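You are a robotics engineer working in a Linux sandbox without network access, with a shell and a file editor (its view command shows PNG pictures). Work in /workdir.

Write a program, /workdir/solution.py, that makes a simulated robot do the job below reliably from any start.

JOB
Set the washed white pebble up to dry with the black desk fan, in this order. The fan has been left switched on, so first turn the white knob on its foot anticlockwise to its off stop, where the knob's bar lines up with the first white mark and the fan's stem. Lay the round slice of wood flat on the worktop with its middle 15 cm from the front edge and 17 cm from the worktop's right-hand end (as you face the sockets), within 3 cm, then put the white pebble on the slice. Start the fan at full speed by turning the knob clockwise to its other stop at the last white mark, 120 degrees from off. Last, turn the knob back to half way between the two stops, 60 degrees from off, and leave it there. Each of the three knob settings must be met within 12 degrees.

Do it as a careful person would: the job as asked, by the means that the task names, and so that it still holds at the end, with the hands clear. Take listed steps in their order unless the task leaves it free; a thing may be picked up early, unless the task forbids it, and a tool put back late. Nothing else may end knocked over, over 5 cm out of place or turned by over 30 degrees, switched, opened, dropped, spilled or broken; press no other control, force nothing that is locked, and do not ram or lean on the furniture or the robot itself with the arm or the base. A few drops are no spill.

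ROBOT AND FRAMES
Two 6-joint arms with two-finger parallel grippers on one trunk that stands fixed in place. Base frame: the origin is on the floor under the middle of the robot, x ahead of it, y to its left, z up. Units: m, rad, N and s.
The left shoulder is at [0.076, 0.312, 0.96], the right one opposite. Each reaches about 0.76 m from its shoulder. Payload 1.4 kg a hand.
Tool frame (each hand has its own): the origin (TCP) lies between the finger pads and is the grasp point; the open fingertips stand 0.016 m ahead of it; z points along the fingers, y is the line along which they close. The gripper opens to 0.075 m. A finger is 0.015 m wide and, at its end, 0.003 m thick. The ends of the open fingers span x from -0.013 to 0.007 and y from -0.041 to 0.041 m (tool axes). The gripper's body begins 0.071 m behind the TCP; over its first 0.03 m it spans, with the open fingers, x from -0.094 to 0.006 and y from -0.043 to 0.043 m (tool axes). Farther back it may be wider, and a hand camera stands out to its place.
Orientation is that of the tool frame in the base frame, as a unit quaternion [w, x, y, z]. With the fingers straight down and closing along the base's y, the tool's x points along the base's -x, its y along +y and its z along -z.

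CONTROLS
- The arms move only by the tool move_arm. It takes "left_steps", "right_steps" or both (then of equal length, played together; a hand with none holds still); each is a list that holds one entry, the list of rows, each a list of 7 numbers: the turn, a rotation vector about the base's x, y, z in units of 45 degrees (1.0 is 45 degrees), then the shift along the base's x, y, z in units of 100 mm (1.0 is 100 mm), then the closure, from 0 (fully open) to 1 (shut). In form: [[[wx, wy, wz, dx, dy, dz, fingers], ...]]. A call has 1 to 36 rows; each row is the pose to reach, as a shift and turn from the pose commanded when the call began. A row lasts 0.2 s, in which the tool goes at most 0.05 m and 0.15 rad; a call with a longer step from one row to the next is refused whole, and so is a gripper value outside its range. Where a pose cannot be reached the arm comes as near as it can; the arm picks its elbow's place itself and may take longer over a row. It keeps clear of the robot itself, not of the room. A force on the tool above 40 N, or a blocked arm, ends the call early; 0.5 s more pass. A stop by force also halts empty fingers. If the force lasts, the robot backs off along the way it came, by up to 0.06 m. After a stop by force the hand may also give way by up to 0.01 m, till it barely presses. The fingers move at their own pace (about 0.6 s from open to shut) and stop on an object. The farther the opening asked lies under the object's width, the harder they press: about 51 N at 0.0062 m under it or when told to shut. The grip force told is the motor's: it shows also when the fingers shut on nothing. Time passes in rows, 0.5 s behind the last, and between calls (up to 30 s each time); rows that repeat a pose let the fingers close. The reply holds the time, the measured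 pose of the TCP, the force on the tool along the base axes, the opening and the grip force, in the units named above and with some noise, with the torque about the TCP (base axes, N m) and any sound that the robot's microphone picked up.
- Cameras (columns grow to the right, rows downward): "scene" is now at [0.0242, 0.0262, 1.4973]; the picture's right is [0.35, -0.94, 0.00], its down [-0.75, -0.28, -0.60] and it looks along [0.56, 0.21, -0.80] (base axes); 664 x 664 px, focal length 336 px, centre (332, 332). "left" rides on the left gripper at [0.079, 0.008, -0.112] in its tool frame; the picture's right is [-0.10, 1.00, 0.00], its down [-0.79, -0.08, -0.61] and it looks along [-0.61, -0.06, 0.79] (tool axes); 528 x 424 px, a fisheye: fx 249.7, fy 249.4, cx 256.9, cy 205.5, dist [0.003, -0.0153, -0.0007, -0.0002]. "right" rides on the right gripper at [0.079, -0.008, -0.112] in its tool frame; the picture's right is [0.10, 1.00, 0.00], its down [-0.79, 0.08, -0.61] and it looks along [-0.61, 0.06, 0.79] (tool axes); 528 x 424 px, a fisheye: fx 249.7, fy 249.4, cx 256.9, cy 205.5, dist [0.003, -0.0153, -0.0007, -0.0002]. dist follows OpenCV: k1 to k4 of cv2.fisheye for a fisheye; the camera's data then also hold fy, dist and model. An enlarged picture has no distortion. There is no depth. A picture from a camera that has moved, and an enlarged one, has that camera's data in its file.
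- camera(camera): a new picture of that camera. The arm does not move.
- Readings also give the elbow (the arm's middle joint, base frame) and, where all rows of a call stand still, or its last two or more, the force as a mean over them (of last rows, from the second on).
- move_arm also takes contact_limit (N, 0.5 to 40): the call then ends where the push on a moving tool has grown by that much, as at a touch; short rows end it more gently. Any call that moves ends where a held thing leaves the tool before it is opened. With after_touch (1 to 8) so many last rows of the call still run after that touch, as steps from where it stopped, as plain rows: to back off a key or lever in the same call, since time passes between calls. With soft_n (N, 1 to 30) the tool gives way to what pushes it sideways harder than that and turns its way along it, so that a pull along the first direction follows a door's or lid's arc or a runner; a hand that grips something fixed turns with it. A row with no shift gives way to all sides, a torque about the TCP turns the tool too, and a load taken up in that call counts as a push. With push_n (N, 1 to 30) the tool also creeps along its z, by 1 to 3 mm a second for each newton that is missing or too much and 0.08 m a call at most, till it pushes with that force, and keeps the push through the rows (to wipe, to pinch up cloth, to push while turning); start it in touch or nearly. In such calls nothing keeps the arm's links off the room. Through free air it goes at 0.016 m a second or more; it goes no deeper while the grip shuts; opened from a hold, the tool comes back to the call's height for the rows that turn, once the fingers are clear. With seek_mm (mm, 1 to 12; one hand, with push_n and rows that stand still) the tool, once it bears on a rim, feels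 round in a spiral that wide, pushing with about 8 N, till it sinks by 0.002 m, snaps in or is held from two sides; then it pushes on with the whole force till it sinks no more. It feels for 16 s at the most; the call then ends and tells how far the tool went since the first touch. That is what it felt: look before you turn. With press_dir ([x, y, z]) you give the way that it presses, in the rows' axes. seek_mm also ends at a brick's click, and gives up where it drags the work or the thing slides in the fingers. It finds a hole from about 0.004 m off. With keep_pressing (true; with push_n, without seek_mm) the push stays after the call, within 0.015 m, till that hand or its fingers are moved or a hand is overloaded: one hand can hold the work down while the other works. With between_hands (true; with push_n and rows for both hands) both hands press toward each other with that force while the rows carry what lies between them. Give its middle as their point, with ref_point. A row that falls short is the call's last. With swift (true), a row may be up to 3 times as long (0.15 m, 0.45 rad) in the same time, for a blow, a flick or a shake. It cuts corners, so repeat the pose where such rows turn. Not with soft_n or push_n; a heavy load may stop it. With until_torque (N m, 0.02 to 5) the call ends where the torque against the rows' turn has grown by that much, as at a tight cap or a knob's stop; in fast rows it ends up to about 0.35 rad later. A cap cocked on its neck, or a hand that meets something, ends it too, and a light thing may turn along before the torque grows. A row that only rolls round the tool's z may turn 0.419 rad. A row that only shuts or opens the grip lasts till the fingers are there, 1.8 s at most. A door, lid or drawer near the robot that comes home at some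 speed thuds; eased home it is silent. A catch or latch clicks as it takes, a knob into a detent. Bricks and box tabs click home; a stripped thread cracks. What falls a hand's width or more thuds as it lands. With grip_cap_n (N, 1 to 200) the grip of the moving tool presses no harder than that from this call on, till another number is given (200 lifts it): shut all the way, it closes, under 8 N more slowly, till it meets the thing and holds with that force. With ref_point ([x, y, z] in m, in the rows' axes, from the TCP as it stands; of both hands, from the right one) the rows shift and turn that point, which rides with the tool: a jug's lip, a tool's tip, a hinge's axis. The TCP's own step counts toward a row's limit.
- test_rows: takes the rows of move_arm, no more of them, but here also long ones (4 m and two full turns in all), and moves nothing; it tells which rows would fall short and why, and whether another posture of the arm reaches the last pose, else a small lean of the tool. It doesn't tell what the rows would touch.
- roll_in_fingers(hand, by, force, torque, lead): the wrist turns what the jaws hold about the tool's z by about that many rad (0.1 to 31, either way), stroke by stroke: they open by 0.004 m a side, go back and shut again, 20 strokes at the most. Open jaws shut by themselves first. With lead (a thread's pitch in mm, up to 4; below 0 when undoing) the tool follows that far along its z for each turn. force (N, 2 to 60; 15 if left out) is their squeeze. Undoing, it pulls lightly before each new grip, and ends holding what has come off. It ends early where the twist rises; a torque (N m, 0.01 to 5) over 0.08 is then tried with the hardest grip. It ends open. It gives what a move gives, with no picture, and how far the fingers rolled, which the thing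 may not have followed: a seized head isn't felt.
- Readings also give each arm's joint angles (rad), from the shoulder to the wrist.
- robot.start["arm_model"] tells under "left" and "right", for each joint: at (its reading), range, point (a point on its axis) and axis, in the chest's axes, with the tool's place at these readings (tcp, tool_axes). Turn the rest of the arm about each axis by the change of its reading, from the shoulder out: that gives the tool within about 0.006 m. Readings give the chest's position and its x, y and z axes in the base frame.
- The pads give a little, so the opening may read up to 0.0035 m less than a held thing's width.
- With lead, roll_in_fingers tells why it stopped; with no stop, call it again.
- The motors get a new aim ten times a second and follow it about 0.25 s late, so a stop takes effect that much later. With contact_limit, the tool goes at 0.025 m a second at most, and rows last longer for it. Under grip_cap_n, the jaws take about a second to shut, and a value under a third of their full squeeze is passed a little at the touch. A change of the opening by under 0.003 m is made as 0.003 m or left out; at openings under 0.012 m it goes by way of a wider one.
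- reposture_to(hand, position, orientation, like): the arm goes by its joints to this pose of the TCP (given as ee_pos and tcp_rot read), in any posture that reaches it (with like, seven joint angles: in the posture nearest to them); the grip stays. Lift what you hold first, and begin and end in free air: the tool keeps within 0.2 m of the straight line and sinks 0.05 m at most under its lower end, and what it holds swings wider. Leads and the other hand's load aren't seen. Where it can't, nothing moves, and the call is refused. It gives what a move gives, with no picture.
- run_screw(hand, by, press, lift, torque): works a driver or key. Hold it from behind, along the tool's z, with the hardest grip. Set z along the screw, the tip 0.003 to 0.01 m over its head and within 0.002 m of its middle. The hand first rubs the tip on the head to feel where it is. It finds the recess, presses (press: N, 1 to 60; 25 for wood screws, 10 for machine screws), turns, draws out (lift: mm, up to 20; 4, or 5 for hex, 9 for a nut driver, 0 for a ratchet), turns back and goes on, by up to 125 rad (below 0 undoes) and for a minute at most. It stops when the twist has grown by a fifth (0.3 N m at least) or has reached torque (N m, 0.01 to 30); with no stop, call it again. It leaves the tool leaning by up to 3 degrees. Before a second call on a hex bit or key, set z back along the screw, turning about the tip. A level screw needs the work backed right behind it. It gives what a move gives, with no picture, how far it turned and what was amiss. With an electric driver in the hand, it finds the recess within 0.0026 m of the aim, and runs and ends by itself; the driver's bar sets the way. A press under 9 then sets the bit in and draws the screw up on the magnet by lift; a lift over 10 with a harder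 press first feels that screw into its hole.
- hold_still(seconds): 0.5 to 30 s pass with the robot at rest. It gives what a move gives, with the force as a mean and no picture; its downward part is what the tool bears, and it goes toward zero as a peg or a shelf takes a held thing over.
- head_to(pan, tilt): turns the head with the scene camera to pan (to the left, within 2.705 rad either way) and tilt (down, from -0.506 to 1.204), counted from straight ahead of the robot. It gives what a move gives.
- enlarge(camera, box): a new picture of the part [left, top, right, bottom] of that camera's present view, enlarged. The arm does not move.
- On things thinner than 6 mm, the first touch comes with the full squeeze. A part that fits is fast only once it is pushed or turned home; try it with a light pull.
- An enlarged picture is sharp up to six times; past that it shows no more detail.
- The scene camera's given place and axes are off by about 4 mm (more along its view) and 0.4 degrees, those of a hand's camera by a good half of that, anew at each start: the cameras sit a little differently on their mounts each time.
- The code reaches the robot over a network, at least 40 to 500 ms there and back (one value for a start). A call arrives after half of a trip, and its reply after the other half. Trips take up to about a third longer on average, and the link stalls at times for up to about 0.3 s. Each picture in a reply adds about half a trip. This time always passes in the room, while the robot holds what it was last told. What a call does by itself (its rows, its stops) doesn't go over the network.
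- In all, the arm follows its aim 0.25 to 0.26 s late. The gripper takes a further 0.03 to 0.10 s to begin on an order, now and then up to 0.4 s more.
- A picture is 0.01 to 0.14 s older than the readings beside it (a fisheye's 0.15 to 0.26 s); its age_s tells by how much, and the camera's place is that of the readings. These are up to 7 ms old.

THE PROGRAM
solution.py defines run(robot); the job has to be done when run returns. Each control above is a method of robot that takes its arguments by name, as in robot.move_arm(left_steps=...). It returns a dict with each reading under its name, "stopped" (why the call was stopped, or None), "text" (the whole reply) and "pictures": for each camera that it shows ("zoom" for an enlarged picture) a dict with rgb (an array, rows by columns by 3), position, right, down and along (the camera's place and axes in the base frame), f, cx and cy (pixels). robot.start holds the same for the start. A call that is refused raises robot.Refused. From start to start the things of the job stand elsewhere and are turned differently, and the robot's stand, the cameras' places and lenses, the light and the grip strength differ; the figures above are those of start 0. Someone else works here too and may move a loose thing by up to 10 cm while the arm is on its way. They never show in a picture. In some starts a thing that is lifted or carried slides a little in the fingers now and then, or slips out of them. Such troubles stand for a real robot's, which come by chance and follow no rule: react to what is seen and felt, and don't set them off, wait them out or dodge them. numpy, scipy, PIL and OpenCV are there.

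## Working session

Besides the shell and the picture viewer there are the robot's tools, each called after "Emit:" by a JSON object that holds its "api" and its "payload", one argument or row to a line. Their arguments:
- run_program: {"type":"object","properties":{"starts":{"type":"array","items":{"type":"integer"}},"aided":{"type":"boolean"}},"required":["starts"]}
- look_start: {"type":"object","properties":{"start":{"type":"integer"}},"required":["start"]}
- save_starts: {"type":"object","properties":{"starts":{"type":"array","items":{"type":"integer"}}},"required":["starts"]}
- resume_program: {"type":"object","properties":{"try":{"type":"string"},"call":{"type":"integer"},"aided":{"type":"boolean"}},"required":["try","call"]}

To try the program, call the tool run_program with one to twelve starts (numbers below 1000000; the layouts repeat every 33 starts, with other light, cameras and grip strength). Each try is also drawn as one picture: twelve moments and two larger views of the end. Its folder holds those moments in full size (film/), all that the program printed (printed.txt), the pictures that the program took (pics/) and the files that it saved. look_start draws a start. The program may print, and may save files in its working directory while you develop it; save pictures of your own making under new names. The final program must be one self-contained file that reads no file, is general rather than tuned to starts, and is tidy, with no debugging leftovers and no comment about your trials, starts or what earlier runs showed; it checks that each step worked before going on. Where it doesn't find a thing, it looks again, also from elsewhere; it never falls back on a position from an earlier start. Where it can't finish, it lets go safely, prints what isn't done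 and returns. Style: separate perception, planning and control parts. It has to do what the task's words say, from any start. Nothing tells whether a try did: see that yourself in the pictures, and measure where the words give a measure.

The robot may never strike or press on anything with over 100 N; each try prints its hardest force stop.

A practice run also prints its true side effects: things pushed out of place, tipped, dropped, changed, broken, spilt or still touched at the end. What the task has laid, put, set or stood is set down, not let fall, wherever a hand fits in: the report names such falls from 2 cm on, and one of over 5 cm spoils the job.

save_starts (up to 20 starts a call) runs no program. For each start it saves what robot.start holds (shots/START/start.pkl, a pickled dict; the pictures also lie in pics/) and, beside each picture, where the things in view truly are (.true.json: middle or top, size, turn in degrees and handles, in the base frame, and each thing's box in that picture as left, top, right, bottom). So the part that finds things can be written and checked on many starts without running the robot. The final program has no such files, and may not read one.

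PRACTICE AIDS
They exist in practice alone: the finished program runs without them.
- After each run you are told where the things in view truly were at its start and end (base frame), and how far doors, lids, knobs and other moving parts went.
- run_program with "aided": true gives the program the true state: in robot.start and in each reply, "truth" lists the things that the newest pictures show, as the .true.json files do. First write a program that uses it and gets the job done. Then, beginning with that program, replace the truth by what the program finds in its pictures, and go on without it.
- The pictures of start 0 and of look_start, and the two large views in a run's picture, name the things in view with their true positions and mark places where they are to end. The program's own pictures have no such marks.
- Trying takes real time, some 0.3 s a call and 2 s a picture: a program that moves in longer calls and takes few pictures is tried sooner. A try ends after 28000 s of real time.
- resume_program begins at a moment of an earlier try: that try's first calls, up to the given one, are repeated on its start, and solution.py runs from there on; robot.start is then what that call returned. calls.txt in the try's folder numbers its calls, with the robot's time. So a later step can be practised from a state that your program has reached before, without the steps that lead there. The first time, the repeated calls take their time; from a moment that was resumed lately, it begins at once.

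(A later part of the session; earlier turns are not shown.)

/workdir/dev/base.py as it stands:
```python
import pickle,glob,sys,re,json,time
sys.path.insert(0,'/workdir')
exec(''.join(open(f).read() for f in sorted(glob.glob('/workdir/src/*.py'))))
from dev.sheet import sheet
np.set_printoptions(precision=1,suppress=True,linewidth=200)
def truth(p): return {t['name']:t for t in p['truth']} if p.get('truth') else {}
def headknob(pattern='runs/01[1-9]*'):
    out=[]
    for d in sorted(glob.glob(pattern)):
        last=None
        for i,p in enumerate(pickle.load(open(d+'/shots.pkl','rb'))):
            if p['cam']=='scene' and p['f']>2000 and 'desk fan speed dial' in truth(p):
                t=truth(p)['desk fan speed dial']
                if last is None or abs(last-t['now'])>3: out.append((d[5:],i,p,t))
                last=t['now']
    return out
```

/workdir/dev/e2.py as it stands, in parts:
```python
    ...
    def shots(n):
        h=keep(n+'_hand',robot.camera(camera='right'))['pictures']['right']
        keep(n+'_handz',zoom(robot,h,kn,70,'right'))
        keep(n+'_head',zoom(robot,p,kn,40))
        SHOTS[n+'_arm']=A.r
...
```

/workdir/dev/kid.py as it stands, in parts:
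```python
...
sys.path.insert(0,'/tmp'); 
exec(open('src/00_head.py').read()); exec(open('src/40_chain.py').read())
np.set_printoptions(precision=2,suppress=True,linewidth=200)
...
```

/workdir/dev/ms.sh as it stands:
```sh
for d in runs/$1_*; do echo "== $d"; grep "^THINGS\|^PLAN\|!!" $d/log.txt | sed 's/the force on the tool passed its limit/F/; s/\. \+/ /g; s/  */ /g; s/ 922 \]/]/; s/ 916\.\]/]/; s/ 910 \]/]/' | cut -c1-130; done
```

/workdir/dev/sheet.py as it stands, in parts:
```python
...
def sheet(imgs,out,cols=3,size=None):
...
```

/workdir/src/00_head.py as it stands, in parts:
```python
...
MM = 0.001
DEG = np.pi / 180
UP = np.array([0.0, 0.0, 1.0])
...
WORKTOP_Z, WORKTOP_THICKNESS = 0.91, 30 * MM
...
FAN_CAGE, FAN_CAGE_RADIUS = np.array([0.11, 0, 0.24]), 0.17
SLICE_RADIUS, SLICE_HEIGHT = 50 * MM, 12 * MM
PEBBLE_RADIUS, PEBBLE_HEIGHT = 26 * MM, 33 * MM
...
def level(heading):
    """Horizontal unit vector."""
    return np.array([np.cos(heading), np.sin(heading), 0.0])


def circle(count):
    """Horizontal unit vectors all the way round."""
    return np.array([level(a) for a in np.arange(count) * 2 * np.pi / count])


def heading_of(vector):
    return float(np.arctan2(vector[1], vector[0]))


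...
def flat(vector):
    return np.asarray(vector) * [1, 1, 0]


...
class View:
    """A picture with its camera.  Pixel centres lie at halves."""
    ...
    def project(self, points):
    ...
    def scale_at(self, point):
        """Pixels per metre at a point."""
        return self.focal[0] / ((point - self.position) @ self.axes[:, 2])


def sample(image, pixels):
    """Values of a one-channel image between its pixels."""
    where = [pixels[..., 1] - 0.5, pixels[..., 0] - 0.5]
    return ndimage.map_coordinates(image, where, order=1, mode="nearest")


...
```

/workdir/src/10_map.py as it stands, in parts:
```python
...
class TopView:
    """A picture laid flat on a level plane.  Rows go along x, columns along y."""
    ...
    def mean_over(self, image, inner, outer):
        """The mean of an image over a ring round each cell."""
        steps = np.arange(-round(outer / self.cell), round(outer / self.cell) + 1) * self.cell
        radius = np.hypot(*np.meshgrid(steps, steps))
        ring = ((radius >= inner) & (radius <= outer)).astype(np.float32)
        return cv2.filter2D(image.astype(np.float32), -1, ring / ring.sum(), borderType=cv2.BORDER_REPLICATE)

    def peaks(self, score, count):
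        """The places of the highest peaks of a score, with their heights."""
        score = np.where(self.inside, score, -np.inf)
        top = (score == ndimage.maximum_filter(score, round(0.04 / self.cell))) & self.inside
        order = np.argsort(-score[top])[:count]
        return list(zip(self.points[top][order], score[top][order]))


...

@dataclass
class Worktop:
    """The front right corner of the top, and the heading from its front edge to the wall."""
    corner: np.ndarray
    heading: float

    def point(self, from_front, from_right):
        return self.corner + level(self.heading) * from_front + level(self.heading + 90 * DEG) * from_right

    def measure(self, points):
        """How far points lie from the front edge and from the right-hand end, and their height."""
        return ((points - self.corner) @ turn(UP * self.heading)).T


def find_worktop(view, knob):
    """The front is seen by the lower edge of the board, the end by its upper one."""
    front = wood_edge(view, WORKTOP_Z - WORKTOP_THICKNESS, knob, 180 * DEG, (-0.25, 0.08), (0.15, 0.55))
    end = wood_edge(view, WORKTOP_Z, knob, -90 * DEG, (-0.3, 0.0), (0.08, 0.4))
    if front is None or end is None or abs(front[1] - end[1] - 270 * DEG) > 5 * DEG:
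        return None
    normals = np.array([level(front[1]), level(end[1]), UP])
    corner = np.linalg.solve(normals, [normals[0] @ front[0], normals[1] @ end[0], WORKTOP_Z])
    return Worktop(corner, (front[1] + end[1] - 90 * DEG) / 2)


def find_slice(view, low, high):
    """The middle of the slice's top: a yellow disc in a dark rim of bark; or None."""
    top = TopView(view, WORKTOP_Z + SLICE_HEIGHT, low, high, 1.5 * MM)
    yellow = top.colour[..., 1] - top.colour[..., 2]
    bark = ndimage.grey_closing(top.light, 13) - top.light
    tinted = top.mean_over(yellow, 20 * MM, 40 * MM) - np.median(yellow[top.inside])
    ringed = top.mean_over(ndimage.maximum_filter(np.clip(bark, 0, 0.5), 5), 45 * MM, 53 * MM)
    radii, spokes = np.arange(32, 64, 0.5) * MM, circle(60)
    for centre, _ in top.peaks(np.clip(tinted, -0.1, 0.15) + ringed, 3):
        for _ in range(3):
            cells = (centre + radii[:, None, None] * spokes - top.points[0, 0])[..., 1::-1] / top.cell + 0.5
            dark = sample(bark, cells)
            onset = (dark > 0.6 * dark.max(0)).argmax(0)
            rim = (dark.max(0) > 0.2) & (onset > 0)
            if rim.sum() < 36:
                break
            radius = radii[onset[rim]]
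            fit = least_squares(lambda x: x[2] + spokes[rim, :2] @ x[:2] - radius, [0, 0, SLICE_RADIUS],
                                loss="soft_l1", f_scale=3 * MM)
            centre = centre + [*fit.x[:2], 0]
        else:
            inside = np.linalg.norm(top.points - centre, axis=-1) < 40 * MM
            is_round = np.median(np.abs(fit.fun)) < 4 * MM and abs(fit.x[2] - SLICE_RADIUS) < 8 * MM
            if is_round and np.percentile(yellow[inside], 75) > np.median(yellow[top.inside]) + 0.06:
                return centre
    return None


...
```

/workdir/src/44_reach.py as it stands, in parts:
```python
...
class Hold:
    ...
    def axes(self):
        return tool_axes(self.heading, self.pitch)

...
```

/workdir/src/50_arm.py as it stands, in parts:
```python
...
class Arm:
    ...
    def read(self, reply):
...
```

```bash
cd /workdir && sh dev/ms.sh 019 | sed -n '/start5/,$p'; f(){ grep -v "^SEE\|pic .* scene" $1 | sed 's/ dial 85.0//' | cut -c1-170; }; f runs/019_start5/log.txt | tail -22; f runs/019_start12/log.txt | tail -9;  f runs/019_start19/log.txt | grep -n pic | head -8
```

```text
== runs/019_start5
THINGS [406.3 228.9] [531.5 179.9 926.5] goal [442.2 -31.1] true [410 231] [534 178 926.]
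PLAN draw l h24 p37 to [352.2 148.9]
THINGS [339.6 151.5] [531.5 180 926.5] goal [442.2 -31.1] true [343 153] [534 178 926.]
PLAN draw r h108 p42 to [442.2 -31.1]
  pic 7 camera left
  mv l [466.  250.6 971.2] lag [-0.1  0.3  1.6] dq [-1 -6  2 -2 -1 -1] F [-2.4 -0.4 -2.8] gap 0.0749
  mv l [468.3 249.6 929.8] lag [ -2.4   1.3 -22. ] dq [ -9  35  36 -43 -18   0] F [-0.6 -2.6 10.8] gap 0.0749
  pic 8 camera left
  mv l [468.2 249.7 930.3] lag [ -2.3   1.2 -13.5] dq [ -9  25  13 -10 -18   0] F [-2.8 -1.4  4.4] gap 0.0749
  mv l [401.5 169.1 930.7] lag [-18.9  -4.3 -13.9] dq [ 13   4  21  46 -52  19] F [ 4.8 -0.2  3.9] gap 0.0749
  mv l [385.8 159.6 930.7] lag [-20.5  -0.5 -13.9] dq [ 10   0  24  54 -51  19] F [ 5.5 -1.3  4.1] gap 0.0749
  mv l [382.6 159.8 931.3] lag [-19.    3.2 -14.5] dq [  1   6  20  57 -46   7] F [ 4.6 -1.8  3.6] gap 0.0749
  mv l [383.2 161.8 931.7] lag [-18.1   5.2 -14.9] dq [ -3   5  24  52 -41   3] F [ 2.8 -3.4  4.2] gap 0.0749
  pic 9 camera left
  mv l [381.9 162.2 947.4] lag [ 1.3 -0.4 -0.7] dq [ -5  10 -11   6  -9  -6] F [-4.7  3.3 -1.9] gap 0.0749
  mv l [381.6 163.3 980.3] lag [ 0.4 -1.1  5.5] dq [ -1  -8 -11   7  -6  -2] F [ 0.  -0.1 -1.8] gap 0.0749
  mv l [ 289.9   59.  1022.9] lag [-1.6 -1.   2.9] dq [  1  -3  -8   8 -12  -6] F [ 0.7  0.4 -2.3] gap 0.0749
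  mv l [ 258.3  466.6 1047.1] lag [1.7 3.4 2.9] dq [ -4  20 -28  12   4   3] F [-2.1 -2.6 -3.3] gap 0.0749
THINGS [339.6 151.5 922. ] [531.5 180.  926.5] goal [442.2 -31.1 910. ] true [343. 153. 916.] [534. 178. 926.]
PLAN draw r h108 p42 to [442.2 -31.1]
  mv r [ 289.5   45.8 1026.1] lag [-0.4  3.4 -0.3] dq [  4  18 -24  15  -6  -8] F [-1.2 -3.8 -3.8] gap 0.0749
  mv r [350.4 117.5 986.4] lag [ 0.7 -1.2  1.8] dq [-4 -4  1  2 -4 -5] F [-7.8 -6.2 -4. ] gap 0.0749
  pic 11 camera right
  mv r [350.2 118.3 984.1] lag [ 0.2 -0.9  1.1] dq [-2 -6  7 -4 -3  0] F [2.7 2.1 2.3] gap 0.0749
  mv r [ 291.9   52.5 1023.3] lag [-2.8 -3.3  2.5] dq [  5 -17  10   6  12   5] F [2.5 4.4 1.1] gap 0.0749
  mv r [ 446.9 -357.2 1116.6] lag [ 3.1 -2.8  3.4] dq [ -4   8 -10 -10   8   1] F [-4.1  0.5 -4.3] gap 0.0749
  mv r [ 345.8  -46.6 1025.1] lag [-0.7 -0.8  0.7] dq [ 2 -2 -2  6  6  4] F [-0.5 -0.7 -1. ] gap 0.075
  mv r [ 446.2 -358.7 1116.1] lag [ 3.8 -1.3  3.9] dq [ -1  10 -13  -9   8   9] F [-2.9  0.6 -2.3] gap 0.075
THINGS [ 511.4 -121.2  922. ] [609.7  29.2 926.5] goal [ 499.6 -128.   910. ] true [ 505. -125.  916.] [602.  21. 926.]
PLAN carry l h-26 p42 -> l h-43 p42
  mv l [ 343.5  -36.5 1025.8] lag [ 2.2 -2.8 -0. ] dq [ -2  13 -15   1 -10 -11] F [-2.4  4.4 -2.6] gap 0.075
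  mv l [603.1  31.4 977.6] lag [ 0.4  0.9 10.6] dq [ -2 -19   2  -3  -1  -1] F [ 5.9 -3.5 -1. ] gap 0.075
  mv l [602.3  30.9 978. ] lag [0.5 0.6 7.2] dq [ -1 -19  15 -11   1   1] F [ 7.8 -3.9  2.1] gap 0.075
  mv l [ 346.3  -42.4 1023.7] lag [-0.6  3.1  2.1] dq [-3 -7 -1 11  1  3] F [ 5.3 -4.   2.3] gap 0.075
  mv l [ 257.9  468.  1050. ] lag [2.1 2.  0. ] dq [ -1  14 -11   1  -1  -1] F [-1.8 -2.2 -2.4] gap 0.075
5:  pic 3 enlarge right
6:  pic 4 enlarge right
8:  pic 5 enlarge right
14:  pic 7 camera right
22:  pic 9 camera right
30:  pic 11 camera right
38:  pic 13 camera right
46:  pic 15 camera right
```

```bash
cd /workdir && python - <<'E'
exec(open('dev/base.py').read())
A=pickle.load(open('runs/019_start19/shots.pkl','rb')); B=pickle.load(open('runs/019_start5/shots.pkl','rb'));C=pickle.load(open('runs/019_start0/shots.pkl','rb'))
sheet([('19/7',A[7]['rgb']),('19/9',A[9]['rgb']),('5/11',B[11]['rgb']),('0/7',C[7]['rgb']),('0/8',C[8]['rgb']),('0/9',C[9]['rgb'])],'view/a.jpg',cols=3,size=440)
E
```

```text
(no output)
```

View /workdir/view/a.jpg

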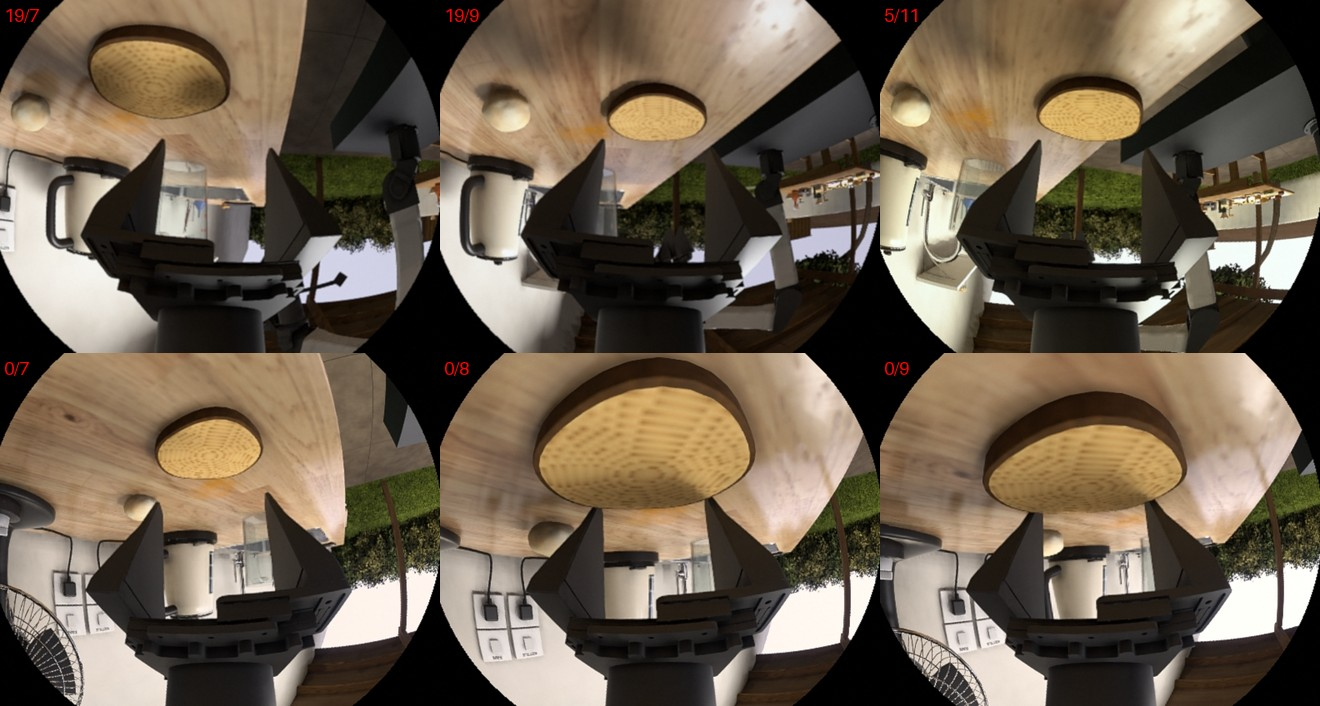

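```bash
cd /workdir && python - <<'E'
p='src/10_map.py'; s=open(p).read()
a=s.index("def find_slice")
s=s[:a]+'''@dataclass
class Sighting:
    """A thing's middle, judged by the level that it lies on and, along the same ray, by its width."""
    by_level: np.ndarray
    by_width: np.ndarray

    @classmethod
    def of(cls, view, middle, too_wide):
        return cls(middle, view.position + (middle - view.position) / too_wide)


def find_slice(view, low, high):
    """The slice's top: a yellow disc in a dark rim of bark; or None."""
    top = TopView(view, WORKTOP_Z + SLICE_HEIGHT, low, high, 1.5 * MM)
    yellow = top.colour[..., 1] - top.colour[..., 2]
    bark = ndimage.grey_closing(top.light, 13) - top.light
    tinted = top.mean_over(yellow, 20 * MM, 40 * MM) - np.median(yellow[top.inside])
    ringed = top.mean_over(ndimage.maximum_filter(np.clip(bark, 0, 0.5), 5), 45 * MM, 53 * MM)
    radii, spokes = np.arange(30, 72, 0.5) * MM, circle(60)
    for centre, _ in top.peaks(np.clip(tinted, -0.1, 0.15) + ringed, 3):
        lengthwise = (spokes @ level(heading_of(centre - view.position))) ** 2
        shape = np.column_stack([spokes[:, :2], np.ones(len(spokes)), lengthwise])
        for _ in range(3):
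            cells = (centre + radii[:, None, None] * spokes - top.points[0, 0])[..., 1::-1] / top.cell + 0.5
            dark = sample(bark, cells)
            onset = (dark > 0.6 * dark.max(0)).argmax(0)
            rim = (dark.max(0) > 0.2) & (onset > 0)
            if rim.sum() < 36:
                break
            fit = least_squares(lambda x: shape[rim] @ x - radii[onset[rim]], [0, 0, SLICE_RADIUS, 0],
                                loss="soft_l1", f_scale=3 * MM)
            centre = centre + [*fit.x[:2], 0]
        else:
            inside = np.linalg.norm(top.points - centre, axis=-1) < 40 * MM
            too_wide = fit.x[2] / (SLICE_RADIUS - BARK)
            is_round = np.median(np.abs(fit.fun)) < 4 * MM and abs(too_wide - 1) < 0.25 and abs(fit.x[3]) < 20 * MM
            if is_round and np.percentile(yellow[inside], 75) > np.median(yellow[top.inside]) + 0.06:
                return Sighting.of(view, centre, too_wide)
    return None


def find_pebble(view, low, high, knob, z=WORKTOP_Z + PEBBLE_HEIGHT / 2):
    """The pebble: a white blob of its size, not the knob; or None."""
    top = TopView(view, z, low, high, 1.5 * MM)
    blue = np.maximum(top.colour[..., 2], np.median(top.colour[top.inside][:, 2]))
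    disc = cv2.getStructuringElement(cv2.MORPH_ELLIPSE, (55, 55))
    white = cv2.morphologyEx(blue, cv2.MORPH_TOPHAT, disc)
    score = top.mean_over(white, 0, 20 * MM) - top.mean_over(white, 38 * MM, 46 * MM)
    for centre, height in top.peaks(score, 4):
        labels, _ = ndimage.label(ndimage.binary_opening(white > 0.5 * height, iterations=3))
        label = labels.flat[np.linalg.norm(top.points - centre, axis=-1).argmin()]
        blob = top.points[labels == label]
        radius = np.sqrt(len(blob) / np.pi) * top.cell
        is_knob = np.linalg.norm(view.project(centre) - view.project(knob + UP * 12 * MM)) < 0.04 * view.scale_at(knob)
        if height > 0.18 and label and not is_knob and 0.7 < radius / PEBBLE_RADIUS < 1.5:
            across = blob @ level(heading_of(centre - view.position) + 90 * DEG)
            return Sighting.of(view, blob.mean(0), 2 * across.std() / PEBBLE_RADIUS)
    return None


'''
open(p,'w').write(s)
p='src/00_head.py'; s=open(p).read()
s=s.replace("SLICE_RADIUS, SLICE_HEIGHT = 50 * MM, 12 * MM","SLICE_RADIUS, SLICE_HEIGHT, BARK = 50 * MM, 12 * MM, 3 * MM")
open(p,'w').write(s)
E
cat > dev/t8.py <<'E'
exec(open('dev/base.py').read())
for d in sorted(glob.glob(sys.argv[1])):
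    S=pickle.load(open(d+'/shots.pkl','rb')); last=None; seen=set()
    for i,p in enumerate(S):
        T=truth(p); v=View(p)
        if 'desk fan speed dial' in T: K=np.array(T['desk fan speed dial']['pivot'])
        if p.get('model')=='fisheye' and S[i-1].get('model')!='fisheye':
            ax=level(heading_of(v.axes[:,2])); R=np.array([ax,np.cross(UP,ax),UP])
            n=min((n for n in ('wood plaque','white quartz pebble') if n in T),key=lambda n:np.linalg.norm(v.project(np.array(T[n]['centre']))-(257,110)))
            c=np.array(T[n]['centre'])+(UP*.006 if n[1]=='o' else 0)
            if (n,*c.round(2)) in seen: continue
            seen.add((n,*c.round(2)))
            r=find_slice(v,c-.12,c+.12) if n[1]=='o' else find_pebble(v,c-.12,c+.12,K)
            print(d[5:],i,p['cam'][0],n[:5],r and ('level',np.round(R@(r.by_level-c)/MM).tolist()[:2],'width',np.round(R@(r.by_width-c)/MM).tolist()))
E
python dev/t8.py 'runs/01[579]*'
```

```text
015_start0 4 l wood  ('level', [4.0, -6.0], 'width', [-2.0, -6.0, 6.0])
015_start0 7 l white ('level', [8.0, -2.0], 'width', [11.0, -3.0, -3.0])
015_start1 4 l wood  ('level', [-3.0, 6.0], 'width', [-2.0, 6.0, -1.0])
015_start1 7 l white ('level', [1.0, 6.0], 'width', [7.0, 5.0, -5.0])
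017_start0 4 l wood  ('level', [9.0, -3.0], 'width', [-1.0, -3.0, 6.0])
017_start0 8 l wood  ('level', [4.0, -5.0], 'width', [-3.0, -5.0, 4.0])
017_start0 12 l wood  ('level', [8.0, -2.0], 'width', [-1.0, -2.0, 5.0])
017_start0 24 l wood  ('level', [9.0, -2.0], 'width', [1.0, -2.0, 5.0])
017_start1 4 l wood  ('level', [-1.0, 4.0], 'width', [-1.0, 4.0, 1.0])
017_start1 8 l wood  ('level', [-9.0, 2.0], 'width', [-9.0, 2.0, 0.0])
017_start17 4 l wood  ('level', [16.0, -5.0], 'width', [3.0, -4.0, 6.0])
017_start17 8 l wood  ('level', [4.0, -4.0], 'width', [-1.0, -4.0, 3.0])
017_start17 16 l white ('level', [15.0, -5.0], 'width', [14.0, -5.0, 1.0])
017_start3 4 r wood  ('level', [-4.0, -4.0], 'width', [1.0, -5.0, -3.0])
017_start3 8 r wood  ('level', [-16.0, -1.0], 'width', [-4.0, -1.0, -7.0])
019_start0 7 l wood  ('level', [-5.0, -3.0], 'width', [-7.0, -3.0, 1.0])
019_start0 11 r wood  ('level', [5.0, 1.0], 'width', [-5.0, 1.0, 5.0])
019_start0 15 l white ('level', [9.0, -3.0], 'width', [11.0, -3.0, -1.0])
019_start1 7 l wood  ('level', [-0.0, 3.0], 'width', [-4.0, 3.0, 2.0])
019_start1 11 r wood  ('level', [1.0, -2.0], 'width', [1.0, -2.0, 0.0])
019_start1 15 l white ('level', [-1.0, 5.0], 'width', [6.0, 4.0, -5.0])
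019_start12 7 r wood  ('level', [-11.0, 2.0], 'width', [-5.0, 2.0, -4.0])
019_start17 7 l wood  ('level', [13.0, -3.0], 'width', [4.0, -3.0, 5.0])
019_start17 11 r wood  ('level', [-16.0, -2.0], 'width', [-8.0, -2.0, -5.0])
019_start17 15 l white ('level', [15.0, -3.0], 'width', [14.0, -3.0, 1.0])
019_start19 7 r wood  ('level', [43.0, 10.0], 'width', [14.0, 20.0, 16.0])
019_start5 7 l wood  ('level', [9.0, -4.0], 'width', [-2.0, -4.0, 7.0])
019_start5 11 r wood  ('level', [42.0, -1.0], 'width', [10.0, 0.0, 14.0])
```

```bash
cd /workdir && ls -la . src dev && wc -l src/*.py && cat src/00_head.py src/10_map.py
```

```text
.:
total 92
drwxr-xr-x  9 agent agent  4096 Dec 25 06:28 .
drwxr-xr-x 22 root  root   4096 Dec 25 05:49 ..
drwxr-xr-x  2 agent agent  4096 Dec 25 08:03 dev
drwxr-xr-x  2 agent agent  4096 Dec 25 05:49 pics
drwxr-xr-x 41 agent agent  4096 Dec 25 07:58 runs
drwxr-xr-x 35 agent agent  4096 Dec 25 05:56 shots
-rw-r--r--  1 agent agent 56640 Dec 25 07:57 solution.py
drwxr-xr-x  2 agent agent  4096 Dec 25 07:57 src
drwxr-xr-x  3 agent agent  4096 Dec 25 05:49 start0
drwxr-xr-x  2 agent agent  4096 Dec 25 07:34 view

dev:
total 144
drwxr-xr-x 2 agent agent 4096 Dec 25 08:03 .
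drwxr-xr-x 9 agent agent 4096 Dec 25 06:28 ..
-rw-r--r-- 1 agent agent  759 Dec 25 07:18 base.py
-rw-r--r-- 1 agent agent 1750 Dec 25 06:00 e1.py
-rw-r--r-- 1 agent agent 1132 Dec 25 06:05 e2.py
-rw-r--r-- 1 agent agent 6017 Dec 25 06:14 e3.py
-rw-r--r-- 1 agent agent 1347 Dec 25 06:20 e4.py
-rw-r--r-- 1 agent agent 2509 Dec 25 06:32 e5.py
-rw-r--r-- 1 agent agent  968 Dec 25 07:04 e6.py
-rw-r--r-- 1 agent agent  104 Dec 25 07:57 e7.py
-rw-r--r-- 1 agent agent 1047 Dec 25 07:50 e8.py
-rw-r--r-- 1 agent agent 1366 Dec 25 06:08 fitdim.py
-rw-r--r-- 1 agent agent 1288 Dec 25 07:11 kid.py
-rw-r--r-- 1 agent agent 2718 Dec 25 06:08 knob0.py
-rw-r--r-- 1 agent agent  181 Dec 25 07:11 ks.sh
-rw-r--r-- 1 agent agent 4743 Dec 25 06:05 lib0.py
-rw-r--r-- 1 agent agent 3108 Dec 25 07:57 log.py
-rw-r--r-- 1 agent agent  213 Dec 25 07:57 ms.sh
-rw-r--r-- 1 agent agent  869 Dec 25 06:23 plotid.py
-rw-r--r-- 1 agent agent 1509 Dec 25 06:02 prof.py
-rw-r--r-- 1 agent agent  688 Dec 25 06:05 reach.py
-rw-r--r-- 1 agent agent  350 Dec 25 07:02 seg.py
-rw-r--r-- 1 agent agent  789 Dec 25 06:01 sheet.py
-rw-r--r-- 1 agent agent  266 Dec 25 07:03 show.py
-rw-r--r-- 1 agent agent  873 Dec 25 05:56 summ.py
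-rw-r--r-- 1 agent agent  709 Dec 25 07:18 t1.py
-rw-r--r-- 1 agent agent 1761 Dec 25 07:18 t2.py
-rw-r--r-- 1 agent agent  929 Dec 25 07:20 t3.py
-rw-r--r-- 1 agent agent 1344 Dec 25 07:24 t4.py
-rw-r--r-- 1 agent agent 1188 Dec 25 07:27 t5.py
-rw-r--r-- 1 agent agent 1769 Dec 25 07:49 t6.py
-rw-r--r-- 1 agent agent  826 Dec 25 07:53 t7.py
-rw-r--r-- 1 agent agent  991 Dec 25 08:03 t8.py
-rw-r--r-- 1 agent agent 1244 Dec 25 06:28 tknob.py

src:
total 80
drwxr-xr-x 2 agent agent 4096 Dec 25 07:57 .
drwxr-xr-x 9 agent agent 4096 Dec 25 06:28 ..
-rw-r--r-- 1 agent agent 5966 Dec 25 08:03 00_head.py
-rw-r--r-- 1 agent agent 8738 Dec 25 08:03 10_map.py
-rw-r--r-- 1 agent agent 7167 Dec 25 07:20 20_knobsee.py
-rw-r--r-- 1 agent agent 3520 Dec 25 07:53 40_chain.py
-rw-r--r-- 1 agent agent 1869 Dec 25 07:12 42_stroke.py
-rw-r--r-- 1 agent agent 5842 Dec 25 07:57 44_reach.py
-rw-r--r-- 1 agent agent 5590 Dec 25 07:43 50_arm.py
-rw-r--r-- 1 agent agent 2670 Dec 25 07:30 55_head.py
-rw-r--r-- 1 agent agent 6126 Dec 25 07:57 60_knob.py
-rw-r--r-- 1 agent agent 3664 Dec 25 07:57 70_mover.py
-rw-r--r-- 1 agent agent 2918 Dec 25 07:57 90_job.py
  153 src/00_head.py
  166 src/10_map.py
  141 src/20_knobsee.py
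   69 src/40_chain.py
   39 src/42_stroke.py
  119 src/44_reach.py
  122 src/50_arm.py
   58 src/55_head.py
  121 src/60_knob.py
   81 src/70_mover.py
   72 src/90_job.py
 1141 total
"""Set a washed pebble up to dry before a desk fan.

The knob sits too close under the fan's cage for a pinch, so a shut fingertip
walks its bar round, watched by the hand camera.  The slice is wider than the
jaws and is slid under a fingertip; the pebble is picked up and set down on it.

Parts: geometry, perception (pictures in, places out), planning (places in,
poses out), control (the only part that talks to the robot) and the job.
"""
from contextlib import contextmanager
from dataclasses import dataclass, replace
from functools import cache
from itertools import permutations, product

import cv2
import numpy as np
from scipy import ndimage
from scipy.optimize import least_squares
from scipy.spatial.transform import Rotation

MM = 0.001
DEG = np.pi / 180
UP = np.array([0.0, 0.0, 1.0])

# What the job asks for.  Knob angles count clockwise from off.
KNOB_OFF, KNOB_HALF, KNOB_FULL = 0.0, 60 * DEG, 120 * DEG
FROM_FRONT_EDGE, FROM_RIGHT_END = 0.15, 0.17

# Sizes of the things.
WORKTOP_Z, WORKTOP_THICKNESS = 0.91, 30 * MM
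KNOB_Z = WORKTOP_Z + 36 * MM
DRUM_HEIGHT = 14.8 * MM
DRUM_PROFILE = np.array([[15.9, 0], [15.15, 12.4], [14.45, 14.1], [12.8, 14.8]]) * MM
BAR_HALF_LENGTH, BAR_HALF_WIDTH, BAR_TOP = 14.95 * MM, 4.4 * MM, 26.0 * MM
FAN_FOOT, FAN_FOOT_RADIUS = np.array([0.07, 0, 0]), 0.1  # from the knob
FAN_CAGE, FAN_CAGE_RADIUS = np.array([0.11, 0, 0.24]), 0.17
SLICE_RADIUS, SLICE_HEIGHT, BARK = 50 * MM, 12 * MM, 3 * MM
PEBBLE_RADIUS, PEBBLE_HEIGHT = 26 * MM, 33 * MM

# The corners of a shut fingertip in the tool frame, the camera's side first.
TIP_CORNERS = np.array([[5.0, 0, 16], [-7.0, 0, 16]]) * MM
TIP_BULGE = 1.0 * MM
FINGER_OUTLINE = np.array([[9, -45, -70], [8, -22, -38], [6.5, -7, -4], [6, -3, 17],
                           [6, 3, 17], [6.5, 7, -4], [8, 22, -38], [9, 45, -70]]) * MM
# One side of the open hand: fingertip, finger, heel, wrist, body and camera.
HAND_OUTLINE = np.array([[5, 41, 16], [-13, 41, 16], [-20, 60, -55], [-94, 43, -45], [-94, 43, -100],
                         [-80, 35, -220], [6, 43, -100], [9, 60, -60], [5, 41, 16], [6, 20, -100],
                         [103, 20, -128]]) * MM


class Failure(Exception):
    """A step of the job could not be done."""


# ------------------------------------------------------------------ geometry

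def turn(vector):
    """Rotation matrix of a rotation vector."""
    return cv2.Rodrigues(np.asarray(vector, float))[0]


def turn_between(first, second):
    """Rotation vector, in the base frame, from one orientation to another."""
    return Rotation.from_matrix(second @ first.T).as_rotvec()


def level(heading):
    """Horizontal unit vector."""
    return np.array([np.cos(heading), np.sin(heading), 0.0])


def circle(count):
    """Horizontal unit vectors all the way round."""
    return np.array([level(a) for a in np.arange(count) * 2 * np.pi / count])


def heading_of(vector):
    return float(np.arctan2(vector[1], vector[0]))


def angle_between(first, second):
    """Anticlockwise turn, seen from above, from one vector to another."""
    return (heading_of(second) - heading_of(first) + np.pi) % (2 * np.pi) - np.pi


def flat(vector):
    return np.asarray(vector) * [1, 1, 0]


def distance(first, second):
    """How far apart two points are, seen from above."""
    return float(np.linalg.norm(flat(first - second)))


def tool_axes(heading, pitch, roll=0.0):
    """Fingers raised by pitch from straight down towards heading, then rolled."""
    return turn(UP * heading) @ turn([0, -pitch, 0]) @ np.diag([-1.0, 1, -1]) @ turn(UP * roll)


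class View:
    """A picture with its camera.  Pixel centres lie at halves."""

    def __init__(self, picture):
        self.rgb = picture["rgb"]
        self.position = np.array(picture["position"], float)
        self.axes = np.array([picture[k] for k in ("right", "down", "along")], float).T
        self.focal = np.array([picture["f"], picture.get("fy", picture["f"])])
        self.centre = np.array([picture["cx"], picture["cy"]])
        self.dist = picture["dist"] if picture.get("model") == "fisheye" else None
        self.size = np.array(self.rgb.shape[1::-1])

    def project(self, points):
        local = (np.asarray(points) - self.position) @ self.axes
        if self.dist is None:
            return self.centre + self.focal * local[..., :2] / np.maximum(local[..., 2:], 1e-6)
        radius = np.linalg.norm(local[..., :2], axis=-1, keepdims=True) + 1e-12
        angle = np.arctan2(radius, local[..., 2:])
        bent = angle * np.polyval([*self.dist[::-1], 1.0], angle ** 2)
        return self.centre + self.focal * bent * local[..., :2] / radius

    def rays(self, pixels):
        """Unit rays through pixels of a picture without distortion."""
        local = (np.asarray(pixels, float) - self.centre) / self.focal
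        rays = np.concatenate([local, np.ones_like(local[..., :1])], -1) @ self.axes.T
        return rays / np.linalg.norm(rays, axis=-1, keepdims=True)

    def slid_to(self, point, z):
        """Where the line of sight to a point meets a level."""
        sight = point - self.position
        return self.position + sight * (z - self.position[2]) / sight[2]

    def scale_at(self, point):
        """Pixels per metre at a point."""
        return self.focal[0] / ((point - self.position) @ self.axes[:, 2])


def sample(image, pixels):
    """Values of a one-channel image between its pixels."""
    where = [pixels[..., 1] - 0.5, pixels[..., 0] - 0.5]
    return ndimage.map_coordinates(image, where, order=1, mode="nearest")


def hull_of(points):
    return points[cv2.convexHull(points.astype(np.float32), returnPoints=False).ravel()]


def outside_by(hull, points):
    """How far points lie outside a convex polygon; negative inside."""
    edges = np.roll(hull, -1, 0) - hull
    normals = edges[:, ::-1] * [1, -1] / (np.linalg.norm(edges, axis=1, keepdims=True) + 1e-12)
    return (points @ normals.T - (hull * normals).sum(1)).max(1)


# ---------------------------------------------------------------- perception

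class TopView:
    """A picture laid flat on a level plane.  Rows go along x, columns along y."""

    def __init__(self, view, z, low, high, cell):
        self.cell = cell
        xs, ys = (np.arange(a, b, cell) for a, b in zip(low[:2], high[:2]))
        self.points = np.stack(np.meshgrid(xs, ys, [z], indexing="ij"), -1)[:, :, 0]
        pixels = view.project(self.points).astype(np.float32)
        self.inside = np.all((pixels > 1) & (pixels < view.size - 1), -1)
        blur = max(0.4 * cell * view.scale_at(self.points.mean((0, 1))), 0.3)
        smooth = cv2.GaussianBlur(view.rgb.astype(np.float32), (0, 0), blur)
        self.colour = np.log(cv2.remap(smooth, pixels - 0.5, None, cv2.INTER_LINEAR, None, cv2.BORDER_REPLICATE) + 8)
        self.light = self.colour.mean(2)

    def mean_over(self, image, inner, outer):
        """The mean of an image over a ring round each cell."""
        steps = np.arange(-round(outer / self.cell), round(outer / self.cell) + 1) * self.cell
        radius = np.hypot(*np.meshgrid(steps, steps))
        ring = ((radius >= inner) & (radius <= outer)).astype(np.float32)
        return cv2.filter2D(image.astype(np.float32), -1, ring / ring.sum(), borderType=cv2.BORDER_REPLICATE)

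    def peaks(self, score, count):
        """The places of the highest peaks of a score, with their heights."""
        score = np.where(self.inside, score, -np.inf)
        top = (score == ndimage.maximum_filter(score, round(0.04 / self.cell))) & self.inside
        order = np.argsort(-score[top])[:count]
        return list(zip(self.points[top][order], score[top][order]))


def knob_spots(view):
    """Places of small white things on black, the likeliest first."""
    top = TopView(view, KNOB_Z + 12 * MM, (0.3, -0.6), (1.0, 0.6), 3 * MM)
    white = top.colour.min(2)
    around = ndimage.maximum_filter(white, 3)
    score = top.mean_over(white, 0, 11 * MM) - top.mean_over(around, 32 * MM, 50 * MM)
    return [point - UP * 12 * MM for point, height in top.peaks(score, 3) if height > 0.4]


def off_heading(view, knob):
    """Where the bar points when off, from the half and full marks beside it; or None."""
    top = TopView(view, knob.foot[2], knob.foot - 32 * MM, knob.foot + 32 * MM, 0.3 * MM)
    offsets = top.points - knob.foot
    dark, white = np.percentile(top.light, [30, 90])
    labels, count = ndimage.label(top.light > (dark + white) / 2)
    marks = []
    for label in range(1, count + 1):
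        blob = offsets[labels == label]
        if 25 < len(blob) < 400 and 20 * MM < np.linalg.norm(blob.mean(0)) < 30 * MM:
            marks.append(blob.mean(0))
    for half, full in permutations(marks, 2):
        if abs(angle_between(full, half) - (KNOB_FULL - KNOB_HALF)) < 8 * DEG:
            return heading_of(turn(UP * KNOB_FULL) @ full + turn(UP * KNOB_HALF) @ half)
    return None


def wood_edge(view, z, knob, outward, along, reach):
    """The straight edge where the worktop's wood ends: a point on it and its outward heading.

    It is looked for over a range of distances (reach) outward of the knob, and
    over a stretch (along) to the left of that direction.
    """
    top = TopView(view, z, knob - (0.6, 0.5, 0), knob + (0.1, 0.4, 0), 2 * MM)
    before_fan = np.linalg.norm(flat(top.points - knob) + (0.15, 0, 0), axis=-1) < 0.09
    change = top.colour - np.median(top.colour[before_fan], 0)
    unlike = (change.mean(2) / 0.6) ** 2 + (np.diff(change) ** 2 / (0.12 ** 2, 0.16 ** 2)).sum(2)
    wood = np.exp(-unlike) * top.inside
    steps, stretch = np.arange(*reach, top.cell), np.arange(*along, 4 * MM)
    best = (0.3, None)
    for heading in outward + np.arange(-15, 15.1, 0.5) * DEG:
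        points = knob + steps[:, None, None] * level(heading) + stretch[:, None] * level(heading + 90 * DEG)
        cells = (points - top.points[0, 0])[..., 1::-1] / top.cell + 0.5
        seen = sample(top.inside.astype(np.float32), cells) > 0.99
        fall = -ndimage.gaussian_filter1d(sample(wood, cells), 1.5, axis=0, order=1) * 3.76
        score = (fall * ndimage.minimum_filter1d(seen, 11, axis=0)).mean(1)
        if score.max() > best[0]:
            best = (score.max(), (knob + steps[score.argmax()] * level(heading), heading))
    return best[1]


@dataclass
class Worktop:
    """The front right corner of the top, and the heading from its front edge to the wall."""
    corner: np.ndarray
    heading: float

    def point(self, from_front, from_right):
        return self.corner + level(self.heading) * from_front + level(self.heading + 90 * DEG) * from_right

    def measure(self, points):
        """How far points lie from the front edge and from the right-hand end, and their height."""
        return ((points - self.corner) @ turn(UP * self.heading)).T


def find_worktop(view, knob):
    """The front is seen by the lower edge of the board, the end by its upper one."""
    front = wood_edge(view, WORKTOP_Z - WORKTOP_THICKNESS, knob, 180 * DEG, (-0.25, 0.08), (0.15, 0.55))
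    end = wood_edge(view, WORKTOP_Z, knob, -90 * DEG, (-0.3, 0.0), (0.08, 0.4))
    if front is None or end is None or abs(front[1] - end[1] - 270 * DEG) > 5 * DEG:
        return None
    normals = np.array([level(front[1]), level(end[1]), UP])
    corner = np.linalg.solve(normals, [normals[0] @ front[0], normals[1] @ end[0], WORKTOP_Z])
    return Worktop(corner, (front[1] + end[1] - 90 * DEG) / 2)


@dataclass
class Sighting:
    """A thing's middle, judged by the level that it lies on and, along the same ray, by its width."""
    by_level: np.ndarray
    by_width: np.ndarray

    @classmethod
    def of(cls, view, middle, too_wide):
        return cls(middle, view.position + (middle - view.position) / too_wide)


def find_slice(view, low, high):
    """The slice's top: a yellow disc in a dark rim of bark; or None."""
    top = TopView(view, WORKTOP_Z + SLICE_HEIGHT, low, high, 1.5 * MM)
    yellow = top.colour[..., 1] - top.colour[..., 2]
    bark = ndimage.grey_closing(top.light, 13) - top.light
    tinted = top.mean_over(yellow, 20 * MM, 40 * MM) - np.median(yellow[top.inside])
    ringed = top.mean_over(ndimage.maximum_filter(np.clip(bark, 0, 0.5), 5), 45 * MM, 53 * MM)
    radii, spokes = np.arange(30, 72, 0.5) * MM, circle(60)
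    for centre, _ in top.peaks(np.clip(tinted, -0.1, 0.15) + ringed, 3):
        lengthwise = (spokes @ level(heading_of(centre - view.position))) ** 2
        shape = np.column_stack([spokes[:, :2], np.ones(len(spokes)), lengthwise])
        for _ in range(3):
            cells = (centre + radii[:, None, None] * spokes - top.points[0, 0])[..., 1::-1] / top.cell + 0.5
            dark = sample(bark, cells)
            onset = (dark > 0.6 * dark.max(0)).argmax(0)
            rim = (dark.max(0) > 0.2) & (onset > 0)
            if rim.sum() < 36:
                break
            fit = least_squares(lambda x: shape[rim] @ x - radii[onset[rim]], [0, 0, SLICE_RADIUS, 0],
                                loss="soft_l1", f_scale=3 * MM)
            centre = centre + [*fit.x[:2], 0]
        else:
            inside = np.linalg.norm(top.points - centre, axis=-1) < 40 * MM
            too_wide = fit.x[2] / (SLICE_RADIUS - BARK)
            is_round = np.median(np.abs(fit.fun)) < 4 * MM and abs(too_wide - 1) < 0.25 and abs(fit.x[3]) < 20 * MM
            if is_round and np.percentile(yellow[inside], 75) > np.median(yellow[top.inside]) + 0.06:
                return Sighting.of(view, centre, too_wide)
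    return None


def find_pebble(view, low, high, knob, z=WORKTOP_Z + PEBBLE_HEIGHT / 2):
    """The pebble: a white blob of its size, not the knob; or None."""
    top = TopView(view, z, low, high, 1.5 * MM)
    blue = np.maximum(top.colour[..., 2], np.median(top.colour[top.inside][:, 2]))
    disc = cv2.getStructuringElement(cv2.MORPH_ELLIPSE, (55, 55))
    white = cv2.morphologyEx(blue, cv2.MORPH_TOPHAT, disc)
    score = top.mean_over(white, 0, 20 * MM) - top.mean_over(white, 38 * MM, 46 * MM)
    for centre, height in top.peaks(score, 4):
        labels, _ = ndimage.label(ndimage.binary_opening(white > 0.5 * height, iterations=3))
        label = labels.flat[np.linalg.norm(top.points - centre, axis=-1).argmin()]
        blob = top.points[labels == label]
        radius = np.sqrt(len(blob) / np.pi) * top.cell
        is_knob = np.linalg.norm(view.project(centre) - view.project(knob + UP * 12 * MM)) < 0.04 * view.scale_at(knob)
        if height > 0.18 and label and not is_knob and 0.7 < radius / PEBBLE_RADIUS < 1.5:
            across = blob @ level(heading_of(centre - view.position) + 90 * DEG)
            return Sighting.of(view, blob.mean(0), 2 * across.std() / PEBBLE_RADIUS)
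    return None
```

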